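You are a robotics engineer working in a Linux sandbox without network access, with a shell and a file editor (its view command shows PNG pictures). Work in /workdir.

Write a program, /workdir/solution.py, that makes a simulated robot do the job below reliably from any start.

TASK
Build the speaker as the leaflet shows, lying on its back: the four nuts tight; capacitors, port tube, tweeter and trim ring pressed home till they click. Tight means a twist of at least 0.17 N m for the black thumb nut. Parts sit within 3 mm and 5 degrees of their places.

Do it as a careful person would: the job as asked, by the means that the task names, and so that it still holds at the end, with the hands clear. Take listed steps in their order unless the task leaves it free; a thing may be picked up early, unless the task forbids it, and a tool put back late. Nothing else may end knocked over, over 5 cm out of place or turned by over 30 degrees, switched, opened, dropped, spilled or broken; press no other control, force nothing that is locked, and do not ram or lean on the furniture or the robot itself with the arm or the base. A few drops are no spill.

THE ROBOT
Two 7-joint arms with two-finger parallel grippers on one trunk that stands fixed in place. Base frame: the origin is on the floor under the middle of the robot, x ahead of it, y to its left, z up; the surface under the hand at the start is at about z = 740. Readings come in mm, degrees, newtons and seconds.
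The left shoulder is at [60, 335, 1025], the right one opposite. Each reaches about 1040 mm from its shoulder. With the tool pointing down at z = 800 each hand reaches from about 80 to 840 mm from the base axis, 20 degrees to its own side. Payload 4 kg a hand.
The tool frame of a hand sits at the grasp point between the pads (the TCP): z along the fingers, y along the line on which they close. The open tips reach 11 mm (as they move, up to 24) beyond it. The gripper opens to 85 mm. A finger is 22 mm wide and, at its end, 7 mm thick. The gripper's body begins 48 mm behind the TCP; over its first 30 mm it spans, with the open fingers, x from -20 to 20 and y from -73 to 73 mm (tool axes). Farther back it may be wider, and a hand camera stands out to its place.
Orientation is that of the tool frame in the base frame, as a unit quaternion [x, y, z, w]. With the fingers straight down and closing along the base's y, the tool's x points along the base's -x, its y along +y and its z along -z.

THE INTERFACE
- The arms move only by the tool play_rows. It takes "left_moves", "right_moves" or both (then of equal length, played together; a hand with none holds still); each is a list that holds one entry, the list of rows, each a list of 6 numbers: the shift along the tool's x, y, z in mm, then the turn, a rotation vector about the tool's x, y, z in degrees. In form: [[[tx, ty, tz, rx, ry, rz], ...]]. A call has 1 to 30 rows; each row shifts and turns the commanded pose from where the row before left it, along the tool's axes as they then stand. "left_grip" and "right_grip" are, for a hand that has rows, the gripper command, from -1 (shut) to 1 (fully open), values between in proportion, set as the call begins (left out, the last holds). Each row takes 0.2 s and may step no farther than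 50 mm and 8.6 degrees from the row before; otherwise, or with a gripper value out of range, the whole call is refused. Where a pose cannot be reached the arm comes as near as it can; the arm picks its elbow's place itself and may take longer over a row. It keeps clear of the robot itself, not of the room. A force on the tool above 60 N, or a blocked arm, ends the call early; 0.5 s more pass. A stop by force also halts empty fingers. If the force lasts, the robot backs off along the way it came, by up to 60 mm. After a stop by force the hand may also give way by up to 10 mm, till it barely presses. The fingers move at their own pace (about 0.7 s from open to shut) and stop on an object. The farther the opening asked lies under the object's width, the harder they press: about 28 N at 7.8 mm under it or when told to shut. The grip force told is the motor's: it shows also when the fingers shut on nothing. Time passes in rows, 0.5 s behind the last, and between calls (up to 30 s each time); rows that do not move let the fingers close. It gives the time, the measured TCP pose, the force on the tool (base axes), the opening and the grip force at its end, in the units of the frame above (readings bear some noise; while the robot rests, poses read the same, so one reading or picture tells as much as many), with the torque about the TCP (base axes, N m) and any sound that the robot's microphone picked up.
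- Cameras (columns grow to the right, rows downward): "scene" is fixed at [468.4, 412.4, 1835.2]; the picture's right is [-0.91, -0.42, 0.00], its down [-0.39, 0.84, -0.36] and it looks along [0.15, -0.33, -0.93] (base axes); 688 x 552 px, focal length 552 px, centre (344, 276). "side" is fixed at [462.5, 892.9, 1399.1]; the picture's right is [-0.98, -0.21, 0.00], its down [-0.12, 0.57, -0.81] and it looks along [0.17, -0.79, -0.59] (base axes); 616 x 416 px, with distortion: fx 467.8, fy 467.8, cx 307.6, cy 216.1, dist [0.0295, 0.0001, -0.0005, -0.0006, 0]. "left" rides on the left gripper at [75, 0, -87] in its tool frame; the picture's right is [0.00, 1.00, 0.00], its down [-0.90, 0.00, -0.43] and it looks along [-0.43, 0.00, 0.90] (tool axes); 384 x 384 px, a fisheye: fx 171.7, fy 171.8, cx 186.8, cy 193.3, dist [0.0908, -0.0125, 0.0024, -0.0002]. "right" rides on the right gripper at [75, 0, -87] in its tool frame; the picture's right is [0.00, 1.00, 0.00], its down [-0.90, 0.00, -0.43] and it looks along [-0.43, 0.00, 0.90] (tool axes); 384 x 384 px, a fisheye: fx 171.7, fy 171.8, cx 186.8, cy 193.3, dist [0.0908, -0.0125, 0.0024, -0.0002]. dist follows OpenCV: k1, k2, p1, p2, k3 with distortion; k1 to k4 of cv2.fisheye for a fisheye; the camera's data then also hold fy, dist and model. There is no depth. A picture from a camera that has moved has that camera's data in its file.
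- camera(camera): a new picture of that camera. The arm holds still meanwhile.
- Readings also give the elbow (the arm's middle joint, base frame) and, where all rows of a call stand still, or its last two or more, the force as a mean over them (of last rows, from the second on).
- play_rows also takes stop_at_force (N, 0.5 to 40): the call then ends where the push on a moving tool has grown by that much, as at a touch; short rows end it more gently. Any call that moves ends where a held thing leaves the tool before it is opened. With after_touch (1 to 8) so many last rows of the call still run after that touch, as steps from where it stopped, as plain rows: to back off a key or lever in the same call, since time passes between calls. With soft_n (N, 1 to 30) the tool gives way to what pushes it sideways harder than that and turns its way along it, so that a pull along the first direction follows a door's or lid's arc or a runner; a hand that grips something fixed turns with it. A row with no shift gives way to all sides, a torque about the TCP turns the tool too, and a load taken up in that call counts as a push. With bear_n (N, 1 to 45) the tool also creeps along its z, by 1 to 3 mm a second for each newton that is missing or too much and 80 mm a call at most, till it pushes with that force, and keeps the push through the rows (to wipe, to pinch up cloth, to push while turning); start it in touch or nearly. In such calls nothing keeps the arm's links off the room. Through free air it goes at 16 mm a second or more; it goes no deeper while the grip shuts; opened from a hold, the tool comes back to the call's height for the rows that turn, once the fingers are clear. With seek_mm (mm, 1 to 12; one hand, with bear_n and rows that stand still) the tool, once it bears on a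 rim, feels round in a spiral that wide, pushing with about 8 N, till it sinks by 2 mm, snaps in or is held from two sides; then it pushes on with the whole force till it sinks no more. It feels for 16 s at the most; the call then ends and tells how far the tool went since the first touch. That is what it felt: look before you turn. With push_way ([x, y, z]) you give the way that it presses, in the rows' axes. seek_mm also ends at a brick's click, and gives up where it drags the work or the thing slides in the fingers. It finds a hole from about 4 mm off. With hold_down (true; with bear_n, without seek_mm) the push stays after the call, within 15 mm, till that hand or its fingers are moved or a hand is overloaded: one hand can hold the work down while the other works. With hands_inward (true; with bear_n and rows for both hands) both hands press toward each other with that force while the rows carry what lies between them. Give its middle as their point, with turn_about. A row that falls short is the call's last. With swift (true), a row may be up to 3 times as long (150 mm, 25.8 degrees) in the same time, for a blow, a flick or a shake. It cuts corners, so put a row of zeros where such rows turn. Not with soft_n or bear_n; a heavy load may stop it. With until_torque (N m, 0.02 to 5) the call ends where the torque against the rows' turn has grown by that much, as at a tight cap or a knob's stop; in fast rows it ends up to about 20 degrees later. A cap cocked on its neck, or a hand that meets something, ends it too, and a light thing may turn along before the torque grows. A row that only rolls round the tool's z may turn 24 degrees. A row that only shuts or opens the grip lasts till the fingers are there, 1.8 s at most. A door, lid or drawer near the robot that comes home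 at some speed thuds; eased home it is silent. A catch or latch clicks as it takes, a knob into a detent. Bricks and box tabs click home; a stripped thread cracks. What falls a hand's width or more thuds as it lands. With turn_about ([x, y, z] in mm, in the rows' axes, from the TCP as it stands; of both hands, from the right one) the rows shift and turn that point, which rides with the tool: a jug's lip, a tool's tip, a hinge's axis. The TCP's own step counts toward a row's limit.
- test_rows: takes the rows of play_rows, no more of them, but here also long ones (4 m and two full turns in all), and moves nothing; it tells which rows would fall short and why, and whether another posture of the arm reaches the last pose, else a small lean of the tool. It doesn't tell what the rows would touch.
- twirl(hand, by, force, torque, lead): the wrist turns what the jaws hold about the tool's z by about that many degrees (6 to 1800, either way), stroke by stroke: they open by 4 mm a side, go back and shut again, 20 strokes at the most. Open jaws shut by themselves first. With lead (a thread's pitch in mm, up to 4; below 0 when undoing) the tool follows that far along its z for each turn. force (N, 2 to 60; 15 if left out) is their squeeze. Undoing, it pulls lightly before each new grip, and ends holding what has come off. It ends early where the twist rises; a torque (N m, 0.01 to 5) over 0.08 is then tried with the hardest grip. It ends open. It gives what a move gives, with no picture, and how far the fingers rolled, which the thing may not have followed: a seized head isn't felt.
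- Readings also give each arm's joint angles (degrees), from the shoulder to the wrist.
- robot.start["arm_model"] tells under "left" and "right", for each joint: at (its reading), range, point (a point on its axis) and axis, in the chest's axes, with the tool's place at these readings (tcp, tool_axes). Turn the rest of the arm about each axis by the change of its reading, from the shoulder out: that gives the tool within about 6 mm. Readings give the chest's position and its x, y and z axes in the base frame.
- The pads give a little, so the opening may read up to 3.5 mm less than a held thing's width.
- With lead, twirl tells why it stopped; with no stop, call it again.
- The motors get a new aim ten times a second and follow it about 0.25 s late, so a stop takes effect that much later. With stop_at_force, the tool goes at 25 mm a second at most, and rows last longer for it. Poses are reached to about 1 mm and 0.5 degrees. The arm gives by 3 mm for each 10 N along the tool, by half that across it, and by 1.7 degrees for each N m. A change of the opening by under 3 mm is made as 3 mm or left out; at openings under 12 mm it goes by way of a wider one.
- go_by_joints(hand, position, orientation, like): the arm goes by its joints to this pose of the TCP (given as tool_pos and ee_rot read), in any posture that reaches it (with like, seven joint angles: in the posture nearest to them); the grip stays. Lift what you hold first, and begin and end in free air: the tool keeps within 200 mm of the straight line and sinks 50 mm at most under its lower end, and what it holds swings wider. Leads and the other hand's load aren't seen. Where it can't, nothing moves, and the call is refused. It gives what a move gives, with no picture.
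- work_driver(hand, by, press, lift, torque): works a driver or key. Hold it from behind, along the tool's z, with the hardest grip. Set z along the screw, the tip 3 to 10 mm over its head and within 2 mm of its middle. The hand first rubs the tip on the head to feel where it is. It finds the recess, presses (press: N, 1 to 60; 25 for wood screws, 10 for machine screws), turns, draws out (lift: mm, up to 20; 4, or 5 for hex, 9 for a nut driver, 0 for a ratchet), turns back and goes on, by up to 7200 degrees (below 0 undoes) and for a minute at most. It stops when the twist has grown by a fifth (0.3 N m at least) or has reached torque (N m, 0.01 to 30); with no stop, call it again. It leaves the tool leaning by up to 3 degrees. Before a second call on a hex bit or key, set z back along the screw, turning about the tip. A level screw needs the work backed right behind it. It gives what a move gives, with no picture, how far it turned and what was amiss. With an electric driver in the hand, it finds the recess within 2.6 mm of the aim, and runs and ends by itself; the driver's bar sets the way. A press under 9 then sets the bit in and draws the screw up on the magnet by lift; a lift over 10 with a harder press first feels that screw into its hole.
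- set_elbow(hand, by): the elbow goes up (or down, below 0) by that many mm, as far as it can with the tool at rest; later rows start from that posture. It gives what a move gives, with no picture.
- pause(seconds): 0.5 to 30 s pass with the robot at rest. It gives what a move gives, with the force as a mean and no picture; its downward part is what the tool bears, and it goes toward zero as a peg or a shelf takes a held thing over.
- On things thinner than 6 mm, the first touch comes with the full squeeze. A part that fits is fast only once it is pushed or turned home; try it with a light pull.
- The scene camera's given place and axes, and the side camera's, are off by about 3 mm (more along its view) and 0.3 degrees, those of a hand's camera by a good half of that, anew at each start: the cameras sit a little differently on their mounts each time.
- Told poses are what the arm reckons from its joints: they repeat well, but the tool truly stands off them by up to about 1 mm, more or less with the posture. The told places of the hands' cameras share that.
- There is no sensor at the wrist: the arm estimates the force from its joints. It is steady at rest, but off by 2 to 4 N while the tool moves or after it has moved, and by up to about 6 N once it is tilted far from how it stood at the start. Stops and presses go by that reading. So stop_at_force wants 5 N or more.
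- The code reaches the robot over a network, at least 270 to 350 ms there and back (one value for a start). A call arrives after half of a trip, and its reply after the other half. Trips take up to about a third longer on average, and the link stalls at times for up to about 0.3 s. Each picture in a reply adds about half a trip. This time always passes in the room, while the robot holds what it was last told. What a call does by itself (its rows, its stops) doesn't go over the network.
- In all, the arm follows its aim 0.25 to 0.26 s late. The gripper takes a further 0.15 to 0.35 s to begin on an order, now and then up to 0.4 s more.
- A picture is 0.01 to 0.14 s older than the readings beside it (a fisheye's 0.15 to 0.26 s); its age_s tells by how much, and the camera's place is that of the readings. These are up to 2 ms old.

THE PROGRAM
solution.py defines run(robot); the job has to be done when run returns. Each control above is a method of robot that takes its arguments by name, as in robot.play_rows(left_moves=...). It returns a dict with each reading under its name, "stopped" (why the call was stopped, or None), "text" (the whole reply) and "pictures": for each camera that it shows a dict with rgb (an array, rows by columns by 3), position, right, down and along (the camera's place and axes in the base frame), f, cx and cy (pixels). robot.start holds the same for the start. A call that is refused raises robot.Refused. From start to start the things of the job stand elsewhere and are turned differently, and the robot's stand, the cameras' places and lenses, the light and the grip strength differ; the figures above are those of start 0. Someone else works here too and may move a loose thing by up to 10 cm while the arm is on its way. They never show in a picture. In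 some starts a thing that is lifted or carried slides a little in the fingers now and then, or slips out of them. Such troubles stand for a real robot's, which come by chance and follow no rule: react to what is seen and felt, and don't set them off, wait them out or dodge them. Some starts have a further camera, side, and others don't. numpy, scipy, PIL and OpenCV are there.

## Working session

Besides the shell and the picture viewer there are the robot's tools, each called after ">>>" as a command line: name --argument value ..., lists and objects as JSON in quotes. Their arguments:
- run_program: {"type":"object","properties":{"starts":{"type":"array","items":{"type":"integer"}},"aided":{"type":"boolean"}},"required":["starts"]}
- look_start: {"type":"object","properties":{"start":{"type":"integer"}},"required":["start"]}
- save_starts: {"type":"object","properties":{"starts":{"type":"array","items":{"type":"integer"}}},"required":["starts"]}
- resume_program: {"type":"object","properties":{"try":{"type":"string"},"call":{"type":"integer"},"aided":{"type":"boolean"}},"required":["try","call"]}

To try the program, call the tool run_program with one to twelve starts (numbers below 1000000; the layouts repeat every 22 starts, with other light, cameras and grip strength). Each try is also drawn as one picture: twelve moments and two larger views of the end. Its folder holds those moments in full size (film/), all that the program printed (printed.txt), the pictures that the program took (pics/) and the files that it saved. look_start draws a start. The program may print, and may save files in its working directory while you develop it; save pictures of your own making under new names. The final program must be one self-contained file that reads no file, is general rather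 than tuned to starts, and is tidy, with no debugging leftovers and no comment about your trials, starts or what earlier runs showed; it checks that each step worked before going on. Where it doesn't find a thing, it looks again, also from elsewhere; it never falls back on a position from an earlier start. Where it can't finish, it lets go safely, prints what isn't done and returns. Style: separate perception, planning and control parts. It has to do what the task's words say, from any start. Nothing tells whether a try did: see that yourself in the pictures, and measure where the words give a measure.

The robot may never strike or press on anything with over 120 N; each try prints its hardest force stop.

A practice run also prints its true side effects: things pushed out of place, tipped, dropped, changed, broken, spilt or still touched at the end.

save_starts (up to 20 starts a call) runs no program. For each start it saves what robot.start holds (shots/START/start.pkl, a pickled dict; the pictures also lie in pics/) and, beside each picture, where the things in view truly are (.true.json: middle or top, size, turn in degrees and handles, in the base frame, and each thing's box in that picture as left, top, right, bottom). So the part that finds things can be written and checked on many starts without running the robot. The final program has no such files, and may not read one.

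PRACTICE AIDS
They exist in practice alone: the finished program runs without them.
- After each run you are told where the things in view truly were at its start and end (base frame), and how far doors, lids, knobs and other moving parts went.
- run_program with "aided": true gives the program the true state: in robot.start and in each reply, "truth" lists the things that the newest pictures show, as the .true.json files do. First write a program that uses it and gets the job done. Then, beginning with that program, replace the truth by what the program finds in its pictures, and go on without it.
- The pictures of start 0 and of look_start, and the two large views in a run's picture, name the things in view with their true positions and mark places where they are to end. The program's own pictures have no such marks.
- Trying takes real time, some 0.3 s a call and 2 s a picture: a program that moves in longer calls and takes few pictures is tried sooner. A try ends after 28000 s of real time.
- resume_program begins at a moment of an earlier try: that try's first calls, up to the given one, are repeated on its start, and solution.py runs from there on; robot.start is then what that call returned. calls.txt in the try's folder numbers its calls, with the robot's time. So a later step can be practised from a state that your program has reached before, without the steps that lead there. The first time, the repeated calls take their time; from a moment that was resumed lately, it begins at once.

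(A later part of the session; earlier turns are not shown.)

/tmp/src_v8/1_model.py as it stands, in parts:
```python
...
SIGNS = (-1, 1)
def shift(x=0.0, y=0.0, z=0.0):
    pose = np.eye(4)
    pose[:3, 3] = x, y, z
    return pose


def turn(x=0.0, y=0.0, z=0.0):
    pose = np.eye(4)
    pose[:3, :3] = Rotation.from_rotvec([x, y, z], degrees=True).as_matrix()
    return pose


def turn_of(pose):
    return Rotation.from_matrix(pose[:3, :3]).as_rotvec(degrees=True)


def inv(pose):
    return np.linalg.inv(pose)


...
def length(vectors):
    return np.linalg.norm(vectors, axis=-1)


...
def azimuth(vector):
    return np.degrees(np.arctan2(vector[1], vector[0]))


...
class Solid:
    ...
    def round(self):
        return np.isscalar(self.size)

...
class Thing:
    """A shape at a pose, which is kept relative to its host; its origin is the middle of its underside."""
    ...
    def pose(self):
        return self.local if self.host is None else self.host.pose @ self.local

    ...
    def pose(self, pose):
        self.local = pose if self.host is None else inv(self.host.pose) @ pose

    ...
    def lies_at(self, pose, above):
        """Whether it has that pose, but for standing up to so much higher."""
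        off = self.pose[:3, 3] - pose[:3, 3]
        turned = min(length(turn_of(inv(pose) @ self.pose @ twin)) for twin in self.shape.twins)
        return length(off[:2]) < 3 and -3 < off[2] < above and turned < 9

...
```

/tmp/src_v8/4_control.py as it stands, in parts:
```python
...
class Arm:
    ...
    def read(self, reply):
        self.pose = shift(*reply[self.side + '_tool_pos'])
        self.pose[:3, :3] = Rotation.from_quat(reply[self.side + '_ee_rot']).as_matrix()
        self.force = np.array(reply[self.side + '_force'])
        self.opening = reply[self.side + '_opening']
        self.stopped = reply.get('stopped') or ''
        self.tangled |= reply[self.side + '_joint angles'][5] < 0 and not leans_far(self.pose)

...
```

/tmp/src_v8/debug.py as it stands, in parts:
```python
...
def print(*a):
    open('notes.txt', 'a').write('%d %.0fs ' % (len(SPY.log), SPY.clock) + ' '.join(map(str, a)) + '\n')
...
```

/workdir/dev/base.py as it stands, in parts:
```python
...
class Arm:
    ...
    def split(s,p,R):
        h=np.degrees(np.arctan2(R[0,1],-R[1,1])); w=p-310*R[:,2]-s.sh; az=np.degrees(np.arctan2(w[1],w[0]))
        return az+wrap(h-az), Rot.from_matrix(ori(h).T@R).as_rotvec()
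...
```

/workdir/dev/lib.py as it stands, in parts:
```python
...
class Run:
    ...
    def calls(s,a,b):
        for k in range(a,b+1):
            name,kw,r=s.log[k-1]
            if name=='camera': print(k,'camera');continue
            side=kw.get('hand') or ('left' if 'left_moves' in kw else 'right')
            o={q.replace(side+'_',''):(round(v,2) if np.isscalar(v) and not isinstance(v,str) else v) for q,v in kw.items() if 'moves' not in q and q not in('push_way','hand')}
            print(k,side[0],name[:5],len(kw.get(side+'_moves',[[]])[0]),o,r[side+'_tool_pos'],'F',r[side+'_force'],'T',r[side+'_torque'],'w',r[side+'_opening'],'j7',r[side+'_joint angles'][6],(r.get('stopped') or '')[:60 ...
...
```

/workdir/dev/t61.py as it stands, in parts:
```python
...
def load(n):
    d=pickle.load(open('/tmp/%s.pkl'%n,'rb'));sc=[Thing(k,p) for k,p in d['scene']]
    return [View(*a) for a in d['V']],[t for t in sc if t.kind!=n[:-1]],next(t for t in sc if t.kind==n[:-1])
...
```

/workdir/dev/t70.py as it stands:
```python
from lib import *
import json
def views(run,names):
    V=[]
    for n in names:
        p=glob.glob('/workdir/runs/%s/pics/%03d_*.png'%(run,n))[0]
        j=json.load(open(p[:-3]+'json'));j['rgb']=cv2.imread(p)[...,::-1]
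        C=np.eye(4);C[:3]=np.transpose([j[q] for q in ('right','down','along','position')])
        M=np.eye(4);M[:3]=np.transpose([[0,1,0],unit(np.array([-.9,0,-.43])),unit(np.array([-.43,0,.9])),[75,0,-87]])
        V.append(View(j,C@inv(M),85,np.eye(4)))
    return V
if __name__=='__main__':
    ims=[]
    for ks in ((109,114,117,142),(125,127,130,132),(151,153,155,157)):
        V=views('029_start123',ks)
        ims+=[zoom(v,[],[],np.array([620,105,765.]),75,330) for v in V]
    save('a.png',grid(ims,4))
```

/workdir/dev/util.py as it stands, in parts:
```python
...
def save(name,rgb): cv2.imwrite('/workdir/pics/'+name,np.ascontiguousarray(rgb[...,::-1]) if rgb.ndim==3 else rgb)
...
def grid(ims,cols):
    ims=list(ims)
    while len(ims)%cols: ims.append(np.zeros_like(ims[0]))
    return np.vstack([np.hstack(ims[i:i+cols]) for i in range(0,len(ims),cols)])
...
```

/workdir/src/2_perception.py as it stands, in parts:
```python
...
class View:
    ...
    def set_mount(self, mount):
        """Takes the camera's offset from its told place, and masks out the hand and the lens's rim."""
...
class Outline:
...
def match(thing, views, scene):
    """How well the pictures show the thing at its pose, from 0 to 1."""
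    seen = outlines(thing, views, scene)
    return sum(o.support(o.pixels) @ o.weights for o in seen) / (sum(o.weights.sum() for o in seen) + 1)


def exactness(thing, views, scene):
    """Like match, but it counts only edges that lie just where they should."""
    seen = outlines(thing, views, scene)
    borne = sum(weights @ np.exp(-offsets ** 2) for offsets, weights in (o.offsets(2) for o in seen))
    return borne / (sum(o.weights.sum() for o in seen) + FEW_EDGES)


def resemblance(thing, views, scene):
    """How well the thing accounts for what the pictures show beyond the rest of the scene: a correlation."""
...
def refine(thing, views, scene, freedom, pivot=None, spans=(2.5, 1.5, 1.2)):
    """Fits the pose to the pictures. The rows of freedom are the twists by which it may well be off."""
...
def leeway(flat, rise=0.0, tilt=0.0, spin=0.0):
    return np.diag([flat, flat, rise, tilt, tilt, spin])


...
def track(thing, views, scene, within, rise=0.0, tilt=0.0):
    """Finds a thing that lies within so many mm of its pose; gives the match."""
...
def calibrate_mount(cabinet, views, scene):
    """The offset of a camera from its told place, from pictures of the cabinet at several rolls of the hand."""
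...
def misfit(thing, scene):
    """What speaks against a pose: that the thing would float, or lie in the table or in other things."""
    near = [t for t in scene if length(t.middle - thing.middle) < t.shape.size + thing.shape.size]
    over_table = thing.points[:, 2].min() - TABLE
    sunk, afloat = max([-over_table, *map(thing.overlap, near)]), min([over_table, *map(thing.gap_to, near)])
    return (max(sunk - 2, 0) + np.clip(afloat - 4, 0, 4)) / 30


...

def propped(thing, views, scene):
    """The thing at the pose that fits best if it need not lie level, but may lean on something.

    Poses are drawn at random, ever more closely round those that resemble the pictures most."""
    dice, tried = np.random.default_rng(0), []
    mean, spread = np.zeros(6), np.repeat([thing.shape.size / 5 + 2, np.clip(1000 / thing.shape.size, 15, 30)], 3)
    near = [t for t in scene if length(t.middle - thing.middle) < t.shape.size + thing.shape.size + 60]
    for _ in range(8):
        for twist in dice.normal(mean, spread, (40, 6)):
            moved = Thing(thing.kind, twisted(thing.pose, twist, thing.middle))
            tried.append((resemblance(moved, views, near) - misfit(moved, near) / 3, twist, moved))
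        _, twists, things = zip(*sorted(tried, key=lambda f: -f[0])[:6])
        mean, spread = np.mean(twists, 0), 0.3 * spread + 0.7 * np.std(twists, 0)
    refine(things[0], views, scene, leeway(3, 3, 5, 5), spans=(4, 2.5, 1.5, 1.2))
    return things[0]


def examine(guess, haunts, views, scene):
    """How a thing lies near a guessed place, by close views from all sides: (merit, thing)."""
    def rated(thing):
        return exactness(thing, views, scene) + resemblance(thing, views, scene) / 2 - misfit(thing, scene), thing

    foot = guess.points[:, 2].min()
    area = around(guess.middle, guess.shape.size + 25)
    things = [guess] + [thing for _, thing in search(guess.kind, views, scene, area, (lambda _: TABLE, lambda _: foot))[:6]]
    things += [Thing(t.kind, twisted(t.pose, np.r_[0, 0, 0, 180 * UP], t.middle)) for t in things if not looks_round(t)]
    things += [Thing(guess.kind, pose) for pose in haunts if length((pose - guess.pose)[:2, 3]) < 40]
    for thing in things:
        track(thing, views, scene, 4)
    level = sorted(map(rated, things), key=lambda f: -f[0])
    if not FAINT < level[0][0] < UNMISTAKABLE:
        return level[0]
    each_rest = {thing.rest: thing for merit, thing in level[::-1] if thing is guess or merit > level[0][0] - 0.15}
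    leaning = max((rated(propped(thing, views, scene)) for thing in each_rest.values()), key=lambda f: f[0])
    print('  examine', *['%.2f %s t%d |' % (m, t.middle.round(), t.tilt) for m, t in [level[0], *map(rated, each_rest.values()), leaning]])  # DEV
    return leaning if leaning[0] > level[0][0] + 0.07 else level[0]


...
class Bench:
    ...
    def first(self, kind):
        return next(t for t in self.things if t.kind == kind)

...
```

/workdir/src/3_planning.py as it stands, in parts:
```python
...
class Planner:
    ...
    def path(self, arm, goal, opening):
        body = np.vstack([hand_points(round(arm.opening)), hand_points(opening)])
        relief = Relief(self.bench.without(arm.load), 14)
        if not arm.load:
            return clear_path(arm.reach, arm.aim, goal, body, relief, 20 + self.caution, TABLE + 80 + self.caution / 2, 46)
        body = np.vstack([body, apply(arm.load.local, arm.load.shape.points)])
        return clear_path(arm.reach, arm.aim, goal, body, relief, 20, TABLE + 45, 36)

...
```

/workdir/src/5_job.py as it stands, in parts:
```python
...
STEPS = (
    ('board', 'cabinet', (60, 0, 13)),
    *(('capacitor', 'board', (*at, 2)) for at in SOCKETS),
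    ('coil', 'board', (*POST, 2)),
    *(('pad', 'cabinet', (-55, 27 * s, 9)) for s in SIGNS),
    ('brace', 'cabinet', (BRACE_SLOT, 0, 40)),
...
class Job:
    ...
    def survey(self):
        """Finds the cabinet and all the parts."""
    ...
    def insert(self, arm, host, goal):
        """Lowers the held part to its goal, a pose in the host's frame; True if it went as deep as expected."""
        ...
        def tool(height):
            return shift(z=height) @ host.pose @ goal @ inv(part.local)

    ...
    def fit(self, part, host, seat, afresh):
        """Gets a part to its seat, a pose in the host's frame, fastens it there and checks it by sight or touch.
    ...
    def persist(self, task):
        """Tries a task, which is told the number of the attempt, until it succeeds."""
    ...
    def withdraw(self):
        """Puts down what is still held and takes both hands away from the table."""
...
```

```bash
cd /workdir/dev; cat > /tmp/ed1.py <<'EOF'
import sys; sys.path.insert(0,'/workdir/dev')
p='/workdir/src/2_perception.py'; s=open(p).read()
def sub(a,b):
    global s
    assert s.count(a)==1,a
    s=s.replace(a,b)
sub('''def propped(thing, views, scene):''','''def eased(thing, views, scene):
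    """The thing at the pose close by that fits best if it may rise and tip a little."""
    thing = Thing(thing.kind, thing.pose)
    refine(thing, views, scene, leeway(3, 3, 5, 5), spans=(4, 2.5, 1.5, 1.2))
    return thing


def propped(thing, views, scene):''')
sub('''    refine(things[0], views, scene, leeway(3, 3, 5, 5), spans=(4, 2.5, 1.5, 1.2))
    return things[0]
''','''    return eased(things[0], views, scene)
''')
sub('''    leaning = max((rated(propped(thing, views, scene)) for thing in each_rest.values()), key=lambda f: f[0])
''','''    things = [propped(thing, views, scene) for thing in each_rest.values()]
    if guess.kind == 'pad':  # It may rest with one edge on the low fence round its seat.
        things += [eased(thing, views, scene) for thing in each_rest.values()]
    leaning = max(map(rated, things), key=lambda f: f[0])
''')
open(p,'w').write(s)
EOF
python /tmp/ed1.py
cat > t72.py <<'EOF'
from t70 import *
import os
runs=sorted(glob.glob('/workdir/runs/028_*')+glob.glob('/workdir/runs/029_*'))[::-1][int(sys.argv[1])::2]
for d in runs:
    run=os.path.basename(d)
    names=[int(os.path.basename(p)[:3]) for p in sorted(glob.glob(d+'/pics/*.png')) if '/000_' not in p]
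    side=[p[-6] for p in sorted(glob.glob(d+'/pics/*.png')) if '/000_' not in p]
    cams=[int(l.split()[0]) for l in open(d+'/calls.txt') if 'camera' in l]
    G=[k for k in range(14,60) if cams[k+3]-cams[k]==6 and cams[k]-cams[k-1]>2 and cams[k+4]-cams[k+3]>1]
    mounts={};cab=None
    for k in G:
        V=views(run,names[k:k+4]);spot=V[0].tool[:3,3]
        if side[k] not in mounts:
            c=6 if side[6]==side[k] else 10
            C=views(run,names[c:c+4]);mid=C[0].tool[:3,3]
        if abs(length((spot-mid)[:2])-61)>9 or length((V[3].tool-V[0].tool)[:2,3])>12: continue
        if side[k] not in mounts:
            if cab is None: cab=Thing('cabinet',shift(*mid[:2],740)@turn(z=azimuth(spot-mid)-azimuth(np.array([-55,27*SIGNS[0],0.]))));track(cab,C,[],10)
            mounts[side[k]]=calibrate_mount(cab,C,[])
            if match(cab,C,[])<.5: cab=None;mounts={};continue
        for v in V: v.set_mount(mounts[side[k]])
        cab.pose=shift(*cab.pose[:2,3],740)@turn(z=azimuth(cab.pose[:,0]));track(cab,V[:1],[cab],6,.6,.1)
        pads=[Thing('pad',cab.pose@shift(-55,27*s,9)) for s in SIGNS];n=int(np.argmin([length((p.middle-spot)[:2]) for p in pads]))
        p=pads[n];seat=p.pose;sc=[cab]+pads[:n]
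        if length((p.middle-spot)[:2])>10: continue
        rate=lambda t:exactness(t,V,sc)+resemblance(t,V,sc)/2-misfit(t,sc)
        track(p,V,sc,4);e=eased(p,V,sc);L=inv(seat)@e.pose
        print(run,cams[k],n,'level %.2f gain %.2f'%(rate(p),rate(e)-rate(p)),L[:3,3].round(1),turn_of(L).round(1),e.lies_at(seat,2.5),flush=True)
EOF
export OMP_NUM_THREADS=1 OPENBLAS_NUM_THREADS=1; (timeout 70 python t72.py 0 > /tmp/o0 2>&1 & timeout 70 python t72.py 1 > /tmp/o1 2>&1; wait); sort /tmp/o0 /tmp/o1; cat ../src/debug.py; sed -n '/^class Bench/,/def track_work/p' ../src/2_perception.py; sed -n '/^class Arm/,/def look/p' ../src/4_control.py | head -60
```

```text
028_start104 121 1 level 0.79 gain -0.00 [ 1.1  1.8 -1. ] [ 6.1 -2.   0.4] True
028_start104 99 0 level 0.72 gain 0.01 [-0.5  0.8 -0.3] [ 1.5 -0.9 -0.2] True
028_start105 100 0 level 0.71 gain 0.00 [-0.4  0.5  0.3] [ 1.   0.6 -0.1] True
028_start105 122 1 level 0.79 gain 0.02 [-0.  -0.3 -0.1] [ 1.9 -0.1  0.1] True
028_start106 121 1 level 0.81 gain 0.03 [-0.1  0.2 -0.1] [ 2.3  1.4 -0.1] True
028_start106 99 0 level 0.70 gain 0.01 [0.2 0.  0.2] [-0.1  0.9 -0.2] True
028_start107 120 0 level 0.70 gain 0.00 [ 0.9  0.5 -0.1] [ 1.6  0.3 -0.1] True
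028_start108 162 0 level 0.70 gain 0.00 [-0.5  0.1 -0.4] [ 0.3  0.2 -0. ] True
028_start108 184 1 level 0.85 gain 0.02 [-0.1 -0.2  0.3] [ 1.8  0.7 -0.2] True
028_start109 100 0 level 0.76 gain 0.01 [-0.5  0.5  0.1] [ 1.6  0.6 -0.1] True
028_start109 122 1 level 0.84 gain 0.03 [-0.3 -0.3 -0.3] [ 1.8 -0.7  0.1] True
028_start109 146 1 level 0.85 gain 0.04 [-0.4 -0.4 -0.4] [1.8 0.3 0. ] True
028_start110 100 0 level 0.68 gain 0.01 [ 0.3 -0.2  0.2] [-0.8  0.7  0. ] True
028_start110 122 1 level 0.80 gain 0.02 [ 0.  -0.6  0.6] [1.4 0.1 0.1] True
028_start111 121 1 level 0.77 gain 0.01 [-0.1  0.4 -0.4] [ 2.4 -1.1  0.1] True
028_start111 99 0 level 0.66 gain 0.00 [ 0.6  0.7 -0.3] [1.2 0.7 0.1] True
028_start112 121 1 level 0.87 gain 0.02 [ 0.1 -0.3 -0. ] [ 1.6  0.9 -0.2] True
028_start112 99 0 level 0.75 gain 0.00 [ 0.3  0.4 -0.2] [ 0.5  0.6 -0.1] True
028_start114 100 0 level 0.68 gain 0.02 [-0.6  1.1 -0.3] [ 2.4  0.8 -0.3] True
028_start114 122 1 level 0.78 gain 0.03 [-0.4 -0.2 -0.5] [ 2.3 -1.7  0.6] True
028_start115 121 1 level 0.77 gain 0.01 [ 0.2  2.  -1. ] [6.8 0.3 0.4] True
028_start115 99 0 level 0.65 gain 0.01 [ 0.7 -0.2  0.5] [-0.4  0.1  0.1] True
029_start116 100 0 level 0.64 gain 0.03 [0.4 0.4 0.8] [ 1.4  0.1 -0.1] True
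029_start116 122 1 level 0.75 gain 0.02 [ 1.1 -0.3  0.1] [ 1.8  0.3 -0.1] True
029_start117 121 1 level 0.74 gain 0.02 [0.3 0.2 0.3] [ 2.8 -0.8  0.2] True
029_start117 99 0 level 0.63 gain 0.01 [-0.2  0.   0.6] [ 0.9  0.4 -0.4] True
029_start118 121 1 level 0.78 gain 0.04 [-0.7 -0.5  0.8] [ 1.2  1.7 -0.7] True
029_start118 99 0 level 0.68 gain 0.00 [0.  0.3 0.3] [0.  0.2 0.1] True
029_start119 160 0 level 0.72 gain 0.02 [-0.2  0.4  0.6] [ 0.5  1.  -0.2] True
029_start119 182 1 level 0.85 gain 0.03 [-0.  -0.2 -0.1] [ 1.9  1.4 -0.5] True
029_start120 100 0 level 0.69 gain 0.00 [-1.   0.5  0.2] [ 1.2  0.4 -0.2] True
029_start120 122 1 level 0.78 gain 0.06 [ 0.1  1.1 -0.3] [ 5.3 -0.   0.1] True
029_start121 121 1 level 0.87 gain 0.02 [ 0.6 -0.  -0.2] [ 1.8  0.6 -0.3] True
029_start121 99 0 level 0.70 gain 0.00 [0.4 0.4 0.3] [0.6 0.3 0.1] True
029_start122 171 0 level 0.68 gain 0.00 [-0.4  0.1 -0.4] [ 0.6 -0.1 -0.4] True
029_start123 100 0 level 0.52 gain 0.19 [-2.6 -0.   3.4] [ 0.6  6.9 -0.8] False
029_start123 122 1 level 0.73 gain 0.04 [ 0.2 -0.1 -0.7] [ 2.2 -0.2  0.2] True
029_start124 121 1 level 0.80 gain 0.04 [0.1 1.  0.4] [ 2.9  1.1 -0.3] True
029_start124 99 0 level 0.66 gain 0.01 [-0.3  0.7  0.7] [ 1.   0.1 -0.1] True
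029_start125 99 0 level 0.69 gain 0.01 [-0.5 -0.1  0.6] [-0.3  0.4 -0.1] True


# ---- development logging (not part of the final program)
import pickle, time, traceback, builtins, sys
import os, re
START = int((re.findall(r'start(\d+)', os.getcwd()) or [-1])[-1])
JOBS = []
_init = Job.__init__
def _init2(s, r): JOBS.append(s); _init(s, r)
Job.__init__ = _init2
def _state(job):
    T = job.bench.things
    ix = lambda h: T.index(h) if h in T else None
    return dict(scene=[(t.kind, t.pose) for t in T], hosts=[ix(t.host) for t in T], fitted=[ix(t) for t in job.bench.fitted],
                mounts=[a.mount for a in job.arms], loads=[ix(a.load) for a in job.arms], parked=[a.parked for a in job.arms], table=job.planner.table)
def _restore(job, st):
    T = job.bench.things = [Thing(k, p) for k, p in st['scene']]
    for t, h in zip(T, st['hosts']):
        if h is not None: t.ride_on(T[h])
    job.bench.fitted = [T[i] for i in st['fitted']]; job.planner.table = st['table']
    for a, m, l, p in zip(job.arms, st['mounts'], st['loads'], st['parked']):
        a.mount, a.parked = m, p
        if l is not None: a.load = T[l]; T[l].ride_on(a)
class Spy:
    def __init__(s, robot):
        s.r, s.start, s.Refused, s.log, s.snaps, s.clock = robot, robot.start, robot.Refused, [], [], robot.start.get('clock', 0)
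    def __getattr__(s, name):
        def call(**kw):
            st = _state(JOBS[0])
            r = getattr(s.r, name)(**kw)
            s.clock = r.get('clock', s.clock)
            s.log.append((name, kw, r)); s.snaps.append(st)
            if r.get('heard') and 'snap' not in str(r['heard']): print('  HEARD', r['heard'])
            if 'left the tool' in str(r.get('stopped')): print('  SLIPPED OUT')
            return r
        return call
_run, _step = run, Job.step
def print(*a):
    open('notes.txt', 'a').write('%d %.0fs ' % (len(SPY.log), SPY.clock) + ' '.join(map(str, a)) + '\n')
def _logged_step(job, *a):
    print('STEP', STEPS.index(a), a[0])
    return _step(job, *a)
Job.step = _logged_step
def run(robot):
    global SPY
    SPY = Spy(robot); t0 = time.time()
    try:
        if RESUME:
            old = pickle.load(open('/workdir/runs/%s/log.pkl' % RESUME[0], 'rb'))
            SPY.start = {**old['start'], **robot.pause(seconds=.5)}
            job = Job(SPY); _restore(job, old['snaps'][RESUME[1]]); del old
            if 'experiment' in globals(): experiment(job)
            for k in RESUME[2]: job.step(*STEPS[k])
        elif 'experiment' in globals() and START in EXP_STARTS: experiment(Job(SPY))
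        else:
            _run(SPY)
    except Exception:
        print('CRASH', traceback.format_exc())
    print('END real %.0f cpu %.0f' % (time.time() - t0, time.process_time()))
    pickle.dump(dict(start=SPY.start, log=SPY.log, snaps=SPY.snaps + [_state(JOBS[0])]), open('log.pkl', 'wb'))
class Bench:
    """The things on the table, as far as they have been found."""

    def __init__(self):
        self.things, self.fitted = [], []

    def first(self, kind):
        return next(t for t in self.things if t.kind == kind)

    def without(self, *things):
        return [t for t in self.things if t not in things]

    @property
    def work(self):
        """The part of the speaker that shows best from above."""
        cabinet = self.first('cabinet')
        return next((t for t in self.things if t.kind == 'baffle' and t.host is cabinet), cabinet)

    def move_work(self, pose):
        """Puts the whole speaker so that its topmost part has this pose."""
        cabinet = self.first('cabinet')
        cabinet.pose = pose @ inv(self.work.pose) @ cabinet.pose

    def track_work(self, view):
class Arm:
    """One arm with its gripper and camera. pose is where the tool is, aim where it was told to be."""

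    def __init__(self, robot, side):
        self.robot, self.side = robot, side
        self.reach = Reach(robot.start, side)
        self.mount = np.eye(4)
        self.load = self.move = self.taken_from = None
        self.parked = self.clicked = self.tangled = False
        self.read(robot.start)
        self.aim = self.pose

    def ask(self, control, **arguments):
        try:
            reply = getattr(self.robot, control)(**arguments)
        except self.robot.Refused as refusal:
            self.aim = self.pose
            raise Setback(f'the robot refused: {refusal}') from refusal
        self.clicked |= any(sound in str(reply.get('heard')) for sound in ('snap', 'click'))
        return reply

    def read(self, reply):
        self.pose = shift(*reply[self.side + '_tool_pos'])
        self.pose[:3, :3] = Rotation.from_quat(reply[self.side + '_ee_rot']).as_matrix()
        self.force = np.array(reply[self.side + '_force'])
        self.opening = reply[self.side + '_opening']
        self.stopped = reply.get('stopped') or ''
        self.tangled |= reply[self.side + '_joint angles'][5] < 0 and not leans_far(self.pose)

    def play(self, rows, opening=None, **options):
        if opening is not None:
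            options[self.side + '_grip'] = float(opening / 42.5 - 1)
        for k in range(0, len(rows), 30):
            options[self.side + '_moves'] = [np.array(rows[k:k + 30], float).tolist()]
            self.read(self.ask('play_rows', **options))
            if self.stopped:
                self.aim = self.pose
                break
        if self.load and ('left the tool' in self.stopped or self.opening < 3):
            raise Lost(self.unload(None))

    def take_on(self, move):
        """The fingers have shut on the part of this move, which has lined up with them."""
        part = move.part
        self.load, self.move, self.taken_from = part, move, part.pose
        part.haunts.append(part.pose)
        part.blanks.clear()
        part.ride_on(self)
        local = canted(move.cant, move.hold) @ part.local
        part.local = shift(y=-apply(local @ move.grasp, [0, 0, fingertip(move.hold.width)])[1]) @ local
        part.shape = SHAPES.get('held ' + part.kind, part.shape)

    def unload(self, host):
        part, self.load = self.load, None
        part.shape = SHAPES[part.kind]
        part.ride_on(host)
        return part

    def follow(self, poses, settle=0, **options):
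        steps = [inv(a) @ b for a, b in zip([self.aim] + poses, poses)]
```

```bash
cd /workdir; cat > dev/x_pad.py <<'EOF'

EXP_STARTS = (123, -1)
def experiment(job):
    global KIT
    KIT = tuple((k, 1 if k == 'pad' else n) for k, n in KIT if k not in ('board', 'coil', 'capacitor'))
    job.persist(lambda _: job.survey())
    b = job.bench
    for kind, host, place in STEPS[:5]:
        t = Thing(kind, shift(*place), b.first(host)); b.things.append(t)
        if kind != 'pad': b.fitted.append(t)
    host, seat = t.host, t.local
    t.haunts += [host.pose @ seat]
    job.persist(lambda attempt: job.fit(t, host, seat, afresh=attempt % 2 == 0 and attempt > 0))
    print('PAD DONE')
    job.withdraw()
_run2 = run
def run(robot):
    if 'arm_model' not in robot.start:
        import glob
        old = pickle.load(open(sorted(glob.glob('/workdir/shots/*/start.pkl'))[0], 'rb'))
        robot.start['arm_model'] = old['arm_model']
    robot.start.update({k: v for k, v in robot.pause(seconds=.5).items() if k != 'arm_model'})
    _run2(robot)
EOF
FAST=0 dev/build.sh None dev/x_pad.py; sed -n '/def take_stock/,$p' src/2_perception.py
```

```text
    def take_stock(self, views):
        """Adds the parts of the kit that the views show; gives the kinds that are still missing."""
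        missing = []
        for kind, count in KIT:
            count -= sum(t.kind == kind for t in self.things)
            if not count:
                continue
            foot = TABLE + STAND_HEIGHT * (kind == 'baffle')
            found = [t for merit, t in detect(kind, views, self.things, count, foot) if merit > FOUND]
            self.things += found
            missing += [kind] * (count - len(found))
            if found and kind == 'baffle':
                self.things.append(Thing('stand', found[0].pose @ shift(z=-STAND_HEIGHT)))
            if found and kind == 'holder':
                self.things += [Thing('dowel', shift(*place), found[0]) for place in HOLDER_PLACES]
        return missing
```

>>> resume_program --try "029_start123" --call 98

```text
start 123: the program ran to its end; ended at 1760 s after 301 calls; force stops 0; side effects: none; picture: runs/030_start123/film.png
truly, at the start (base frame, mm): speaker cabinet middle [615.0, 44.0, 787.0], turned -103.0 degrees; crossover board middle [729.0, -192.0, 750.0], turned -92.0 degrees; copper coil middle [658.0, -297.0, 748.0], turned -113.0 degrees; damping pad middle [628.0, -175.0, 752.0], turned -90.0 degrees; damping pad middle [595.0, -277.0, 752.0], turned -88.0 degrees; cross brace middle [660.0, -403.0, 755.0], turned -94.0 degrees; dowel middle [529.0, -158.0, 759.0], turned -83.0 degrees; dowel middle [534.0, -197.0, 759.0], turned -83.0 degrees; dowel middle [539.0, -237.0, 759.0], turned -83.0 degrees; dowel middle [543.0, -277.0, 759.0], turned -83.0 degrees; speaker baffle middle [642.0, 352.0, 760.0], turned -94.0 degrees; woofer middle [805.0, 207.0, 773.0], turned -96.0 degrees; yellow capacitor middle [783.0, -322.0, 752.0], turned -59.0 degrees; yellow capacitor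 middle [793.0, -284.0, 752.0], turned -96.0 degrees; black thumb nut middle [526.0, 440.0, 747.0], turned -90.0 degrees; black thumb nut middle [525.0, 386.0, 747.0], turned -90.0 degrees
truly, at the end (base frame, mm): speaker cabinet middle [615.0, 44.0, 787.0], turned -103.0 degrees; crossover board middle [602.0, -14.0, 763.0], turned -103.0 degrees; copper coil middle [607.0, 8.0, 764.0], turned -58.0 degrees; damping pad middle [601.0, 105.0, 765.0], turned -103.0 degrees; damping pad middle [595.0, -277.0, 752.0], turned -88.0 degrees; cross brace middle [660.0, -403.0, 755.0], turned -94.0 degrees; dowel middle [529.0, -158.0, 759.0], turned -83.0 degrees; dowel middle [534.0, -197.0, 759.0], turned -83.0 degrees; dowel middle [539.0, -237.0, 759.0], turned -83.0 degrees; dowel middle [543.0, -277.0, 759.0], turned -83.0 degrees; speaker baffle middle [642.0, 352.0, 760.0], turned -94.0 degrees; woofer middle [805.0, 207.0, 773.0], turned -96.0 degrees; yellow capacitor middle [579.0, -17.0, 768.0], turned -71.0 degrees; yellow capacitor middle [622.0, -27.0, 768.0], turned 177.0 degrees; black thumb nut middle [526.0, 440.0, 747.0], turned -90.0 degrees; black thumb nut middle [525.0, 386.0, 747.0], turned -90.0 degrees
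```

```bash
cd /workdir; cat runs/030_start123/notes.txt; cat runs/030_start123/printed.txt
```

```text
23 263s   calibrated 0.7
32 286s   calibrated 0.69
41 316s   examine 0.52 [600. 105. 762.] t0 | 0.52 [600. 105. 762.] t0 | 0.47 [606. 103. 766.] t89 | 0.71 [601. 105. 765.] t6 |
41 316s   flat 0.71 [-0.   1.4  4. ] 7
41 316s SETBACK the pad is not where it should be
48 357s   guess 0.95 [604. 102. 752.] 0
48 357s   guess 0.7 [602.  18. 784.] 0
48 357s   guess 0.56 [480. 162. 777.] 90
56 405s   examine 0.52 [600. 105. 762.] t0 | 0.52 [600. 105. 762.] t0 | 0.71 [601. 105. 765.] t6 |
65 457s   examine 0.28 [598.  18. 784.] t0 | 0.27 [575.  85. 757.] t89 | 0.28 [598.  18. 784.] t0 | 0.34 [575.  84. 759.] t91 |
74 508s   examine 0.21 [544. 125. 757.] t89 | 0.16 [477. 160. 777.] t89 | 0.21 [544. 125. 757.] t89 | 0.16 [548. 125. 752.] t90 |
74 508s   found pad [601. 105. 765.] 6 was [601. 104. 762.]
76 541s   sight pad 0.21 [ 0.1 -0.2]
78 543s   sight pad 0.28 [0.  0.5]
78 543s SETBACK the pad is not where it should be
85 553s   guess 0.91 [604. 102. 752.] 0
85 553s   guess 0.71 [602.  18. 784.] 0
85 553s   guess 0.56 [437.  91. 752.] 0
93 601s   examine 0.54 [600. 105. 762.] t0 | 0.54 [600. 105. 762.] t0 | 0.72 [601. 105. 765.] t6 |
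102 653s   examine 0.29 [599.  19. 784.] t0 | 0.29 [599.  19. 784.] t0 | 0.22 [580.  83. 757.] t89 | 0.32 [575.  85. 758.] t86 |
111 706s   examine 0.18 [475. 152. 752.] t0 | 0.18 [475. 152. 752.] t0 | 0.17 [459.  87. 777.] t89 | 0.20 [475. 167. 753.] t1 |
111 706s   found pad [601. 105. 765.] 7 was [601. 105. 765.]
113 740s   sight pad 0.17 [-0.1  0. ]
115 742s   sight pad 0.29 [0.1 0.3]
115 742s SETBACK the pad is not where it should be
122 752s   guess 0.91 [604. 102. 752.] 0
122 752s   guess 0.69 [605.  16. 786.] 0
122 752s   guess 0.58 [435. 100. 752.] 0
130 800s   examine 0.52 [600. 105. 762.] t0 | 0.52 [600. 105. 762.] t0 | 0.71 [601. 105. 765.] t6 |
139 852s   examine 0.31 [606.  19. 786.] t0 | 0.16 [589.  78. 757.] t89 | 0.31 [606.  19. 786.] t0 | 0.32 [608.  18. 786.] t2 |
148 905s   examine 0.29 [387.  85. 777.] t89 | 0.19 [474. 159. 752.] t0 | 0.29 [387.  85. 777.] t89 | 0.31 [403.  86. 782.] t80 |
148 905s   found pad [601. 105. 765.] 6 was [601. 105. 765.]
150 938s   sight pad 0.17 [ 0.3 -0.1]
152 941s   sight pad 0.28 [-0.2  0.1]
152 941s SETBACK the pad is not where it should be
159 951s   guess 0.95 [605. 102. 752.] 0
159 951s   guess 0.65 [590.  29. 788.] 90
159 951s   guess 0.57 [437.  92. 752.] 0
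167 999s   examine 0.55 [600. 105. 762.] t0 | 0.55 [600. 105. 762.] t0 | 0.48 [604. 104. 757.] t89 | 0.73 [601. 105. 765.] t6 |
176 1050s   examine 0.29 [551.  -6. 752.] t0 | 0.21 [586.  31. 788.] t89 | 0.29 [551.  -6. 752.] t0 | 0.36 [550.  -7. 749.] t3 |
185 1102s   examine 0.28 [390.  79. 777.] t89 | 0.10 [437.  87. 752.] t0 | 0.28 [390.  79. 777.] t89 | 0.27 [390.  79. 774.] t90 |
185 1102s   found pad [601. 105. 765.] 7 was [601. 105. 765.]
187 1136s   sight pad 0.2 [ 0.1 -0.2]
189 1138s   sight pad 0.28 [-0.2  0.5]
189 1138s SETBACK the pad is not where it should be
196 1148s   guess 0.92 [604. 102. 752.] 0
196 1148s   guess 0.65 [585.  22. 786.] 0
196 1148s   guess 0.57 [480. 163. 777.] 90
204 1196s   examine 0.54 [600. 105. 762.] t0 | 0.54 [600. 105. 762.] t0 | 0.72 [601. 105. 765.] t6 |
213 1247s   examine 0.28 [543. -25. 777.] t89 | 0.21 [575.  85. 757.] t89 | 0.26 [588.  23. 786.] t0 | 0.28 [543. -25. 777.] t89 | 0.32 [542. -25. 777.] t85 |
222 1298s   examine 0.22 [538.  99. 757.] t89 | 0.16 [477. 160. 777.] t89 | 0.22 [538.  99. 757.] t89 | 0.17 [478. 160. 776.] t90 |
222 1298s   found pad [601. 105. 765.] 7 was [601. 105. 765.]
224 1331s   sight pad 0.19 [0.1 0.2]
226 1334s   sight pad 0.29 [0.1 0.3]
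226 1334s SETBACK the pad is not where it should be
233 1344s   guess 0.91 [604. 102. 752.] 0
233 1344s   guess 0.61 [618.  13. 786.] 0
233 1344s   guess 0.61 [435. 100. 752.] 0
241 1392s   examine 0.54 [599. 105. 762.] t0 | 0.54 [599. 105. 762.] t0 | 0.48 [604. 104. 757.] t89 | 0.72 [601. 105. 765.] t6 |
250 1444s   examine 0.39 [617.  15. 786.] t0 | 0.26 [590.  81. 757.] t89 | 0.39 [617.  15. 786.] t0 | 0.39 [617.  14. 787.] t5 |
259 1497s   examine 0.19 [474. 159. 752.] t0 | 0.19 [474. 159. 752.] t0 | 0.18 [456.  96. 777.] t89 | 0.20 [455.  98. 777.] t87 |
259 1497s   found pad [617.  15. 786.] 0 was [601. 105. 765.]
261 1532s   sight pad 0.27 [-8.8 -4.3]
264 1538s   missed 0.0
265 1540s SETBACK the pad is not where it should be
272 1548s   guess 1.04 [608. 103. 766.] 90
272 1548s   guess 0.78 [604.   5. 786.] 0
272 1548s   guess 0.66 [446.   4. 752.] 0
280 1596s   examine 0.55 [600. 105. 762.] t0 | 0.47 [604. 104. 757.] t89 | 0.55 [600. 105. 762.] t0 | 0.73 [601. 105. 765.] t6 |
289 1648s   examine 0.28 [549. -37. 777.] t89 | 0.28 [605.   6. 786.] t0 | 0.19 [638. -24. 757.] t89 | 0.28 [549. -37. 777.] t89 | 0.31 [613.  10. 788.] t25 |
298 1700s   examine 0.20 [465.  -1. 777.] t89 | 0.12 [442.   1. 752.] t0 | 0.13 [517. -34. 757.] t89 | 0.20 [465.  -1. 777.] t89 | 0.23 [465.   0. 782.] t86 |
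298 1700s   found pad [549. -37. 777.] 90 was [608.  11. 786.]
298 1700s SETBACK no hand can take the pad where it lies
299 1732s SETBACK no hand can take the pad where it lies
300 1760s SETBACK no hand can take the pad where it lies
300 1760s CRASH Traceback (most recent call last):
  File "solution.py", line 2178, in run
    elif 'experiment' in globals() and START in EXP_STARTS: experiment(Job(SPY))
                                                            ~~~~~~~~~~^^^^^^^^^^
  File "solution.py", line 2198, in experiment
    job.persist(lambda attempt: job.fit(t, host, seat, afresh=attempt % 2 == 0 and attempt > 0))
    ~~~~~~~~~~~^^^^^^^^^^^^^^^^^^^^^^^^^^^^^^^^^^^^^^^^^^^^^^^^^^^^^^^^^^^^^^^^^^^^^^^^^^^^^^^^^
  File "solution.py", line 2083, in persist
    return task(attempt)
  File "solution.py", line 2198, in <lambda>
    job.persist(lambda attempt: job.fit(t, host, seat, afresh=attempt % 2 == 0 and attempt > 0))
                                ~~~~~~~^^^^^^^^^^^^^^^^^^^^^^^^^^^^^^^^^^^^^^^^^^^^^^^^^^^^^^^^
  File "solution.py", line 2047, in fit
    move = self.make_ready(part, host.pose @ seat)
  File "solution.py", line 1914, in make_ready
    raise Setback(f'no hand can take the {part.kind} where it lies')
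<run_path>.Setback: no hand can take the pad where it lies

300 1760s END real 3052 cpu 1710
```

```bash
cd /workdir; cp /tmp/solution_029.py solution.py; cmp solution.py runs/029_start125/solution.py && echo "identical to the tested file"; grep -c "DEV\|pickle\|open(" solution.py; python3 -c "import ast;ast.parse(open('solution.py').read())"
cd dev; cat > t73.py <<'EOF'
import glob,cv2,numpy as np
from util import save,grid
ims=[];rec=[]
for s in range(116,126):
    d='/workdir/runs/029_start%d'%s
    im=cv2.imread(sorted(glob.glob(d+'/film/*.png'))[-1])[50:330,180:460,::-1].copy()
    im=cv2.resize(im,(330,330));cv2.putText(im,str(s),(4,18),0,.6,(255,0,255),2);ims.append(im)
    C=[l.split() for l in open(d+'/calls.txt')];P=[p for p in sorted(glob.glob(d+'/pics/*.png')) if '/000_' not in p]
    cams=[k for k,c in enumerate(C) if c[3]=='camera'];hits=[]
    for n,k in enumerate(cams):
        if n>14 and k+1<len(C) and cams[n]-cams[n-2]<=6:
            import json
            z=[json.load(open(P[q][:-3]+'json'))['position'][2] for q in (n-2,n-1,n)]
            if all(abs(v-1000)<6 for v in z) and (not hits or n-hits[-1]>2): hits.append(n)
    print(s,len(C),open(d+'/printed.txt').read().strip(),[(n,cams[n]+1) for n in hits])
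    for n in hits:
        for q in (n-3,n+2):
            im=cv2.resize(cv2.imread(P[q])[...,::-1],(300,300));im=(255*(im/255.)**.7).astype(np.uint8);cv2.putText(im,'%d c%d'%(s,cams[q]+1),(4,16),0,.5,(255,0,255),2);rec.append(im)
save('a.png',grid(ims,5));save('b.png',grid(rec,6))
EOF
timeout 60 python t73.py
```

```text
identical to the tested file
0
116 336 The speaker is built. []
117 330 The speaker is built. []
118 329 The speaker is built. []
119 393 The speaker is built. [(21, 58), (32, 98)]
120 362 The speaker is built. []
121 349 The speaker is built. []
122 426 The speaker is built. [(21, 58), (29, 79), (38, 109)]
123 355 The speaker is built. [(74, 271)]
124 421 The speaker is built. [(67, 242), (87, 312)]
125 388 The speaker is built. [(39, 117)]
```

View /workdir/pics/a.png

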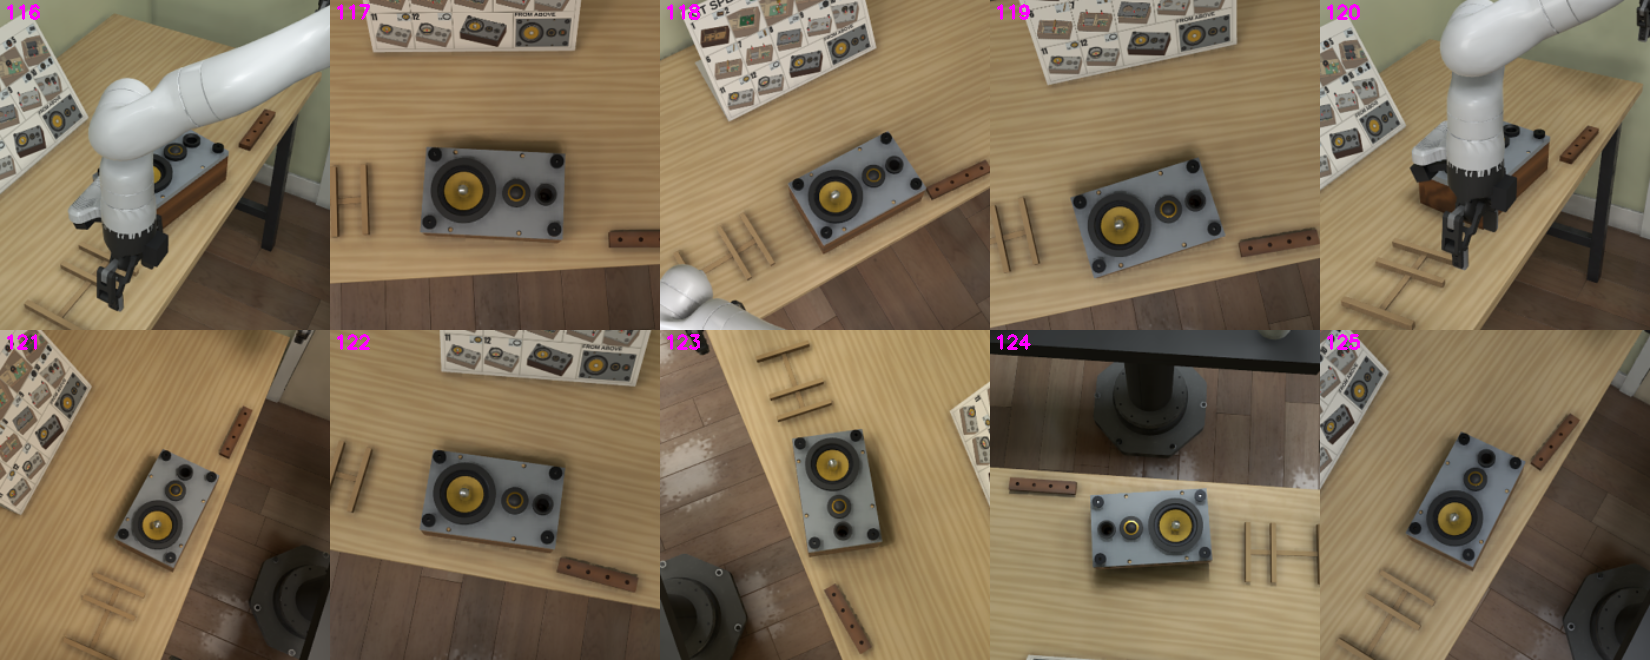

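View /workdir/pics/b.png

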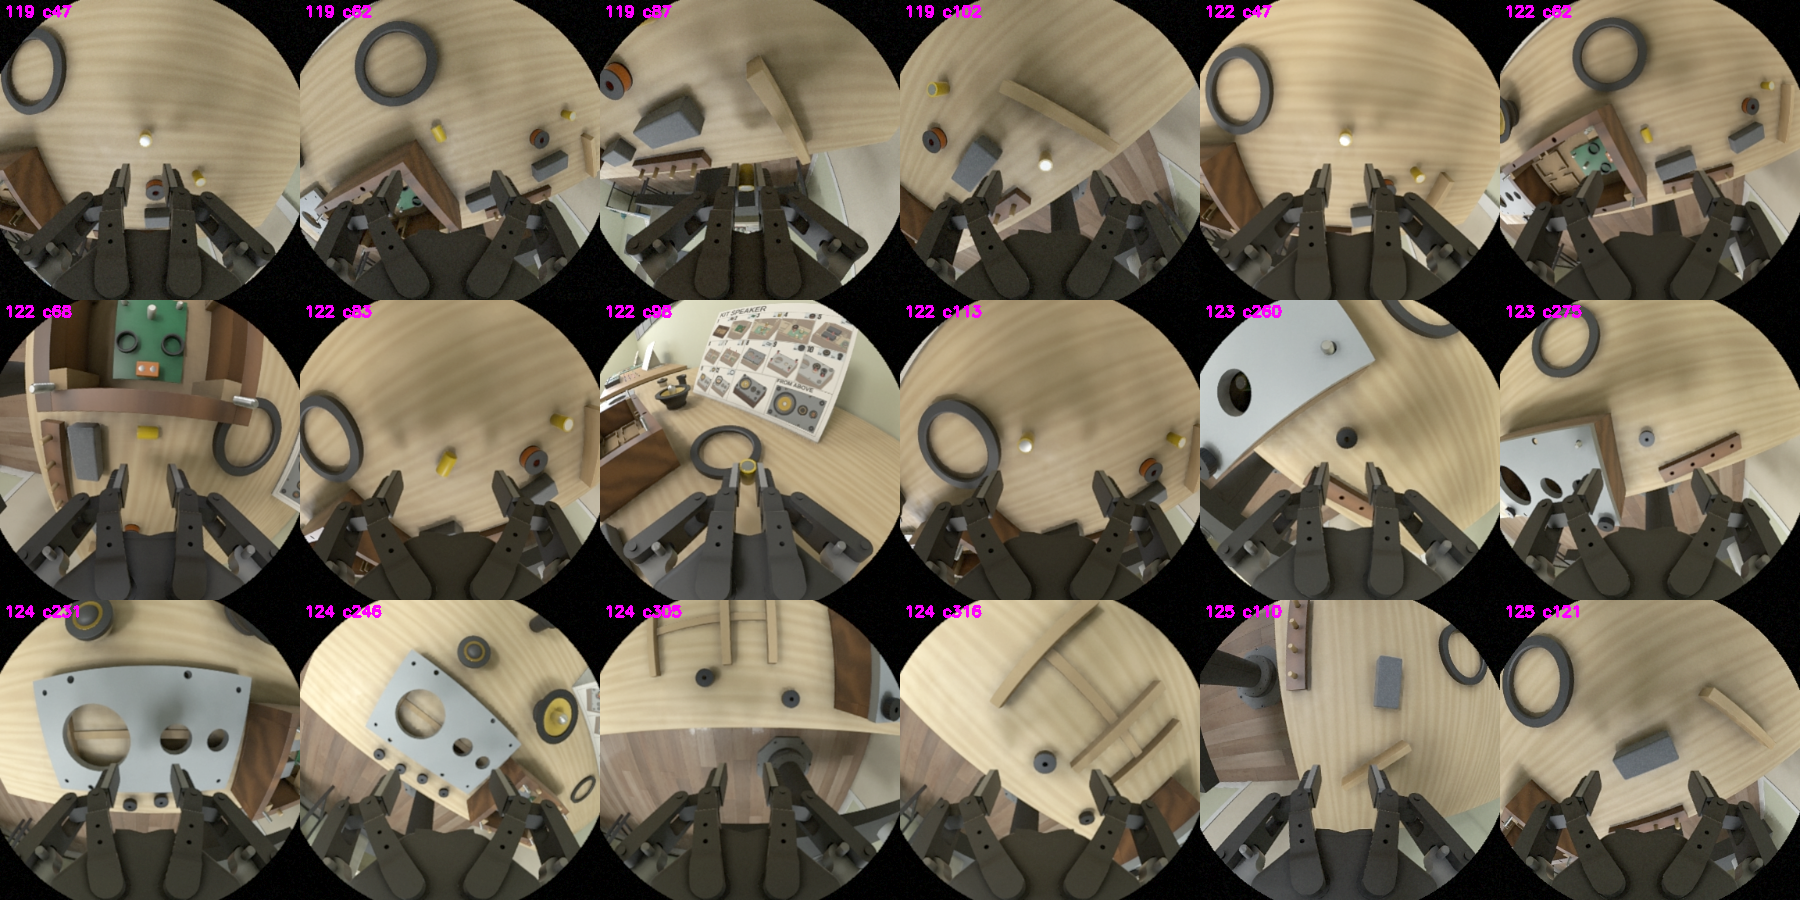

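```bash
cd /workdir/dev; timeout 30 python - <<'EOF'
import glob,cv2,numpy as np
from util import save,grid
ims=[]
for s in (116,120):
    d='/workdir/runs/029_start%d'%s
    P=sorted(glob.glob(d+'/pics/*.png'))
    for p in P[-4:]+[sorted(glob.glob(d+'/film/*.png'))[-1]]:
        im=cv2.resize(cv2.imread(p)[...,::-1],(340,340));im=(255*(im/255.)**.7).astype(np.uint8);cv2.putText(im,str(s),(4,16),0,.5,(255,0,255),2);ims.append(im)
save('a.png',grid(ims,5))
EOF
cmp /workdir/solution.py /workdir/runs/029_start116/solution.py && echo same
```

```text
same
```

View /workdir/pics/a.png

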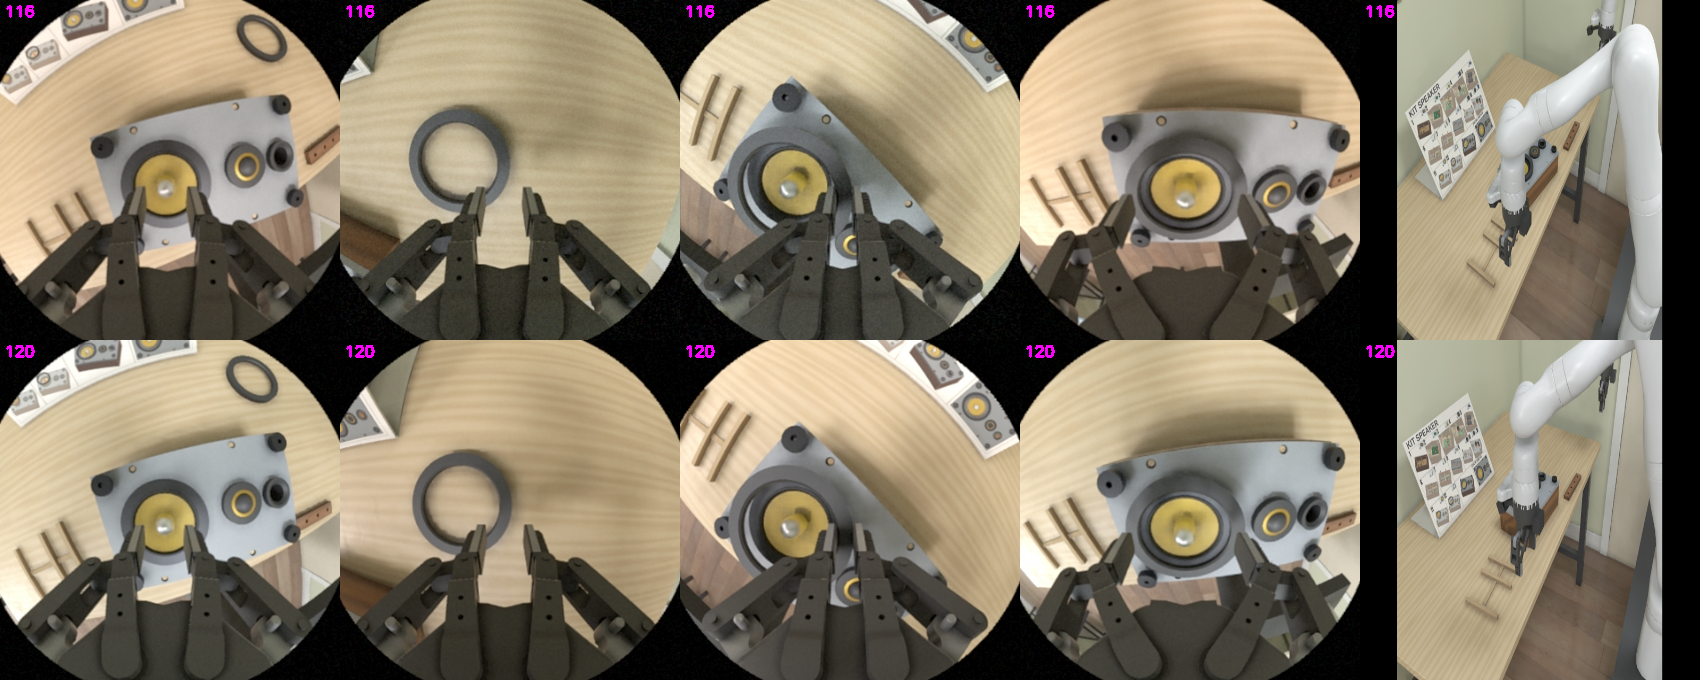

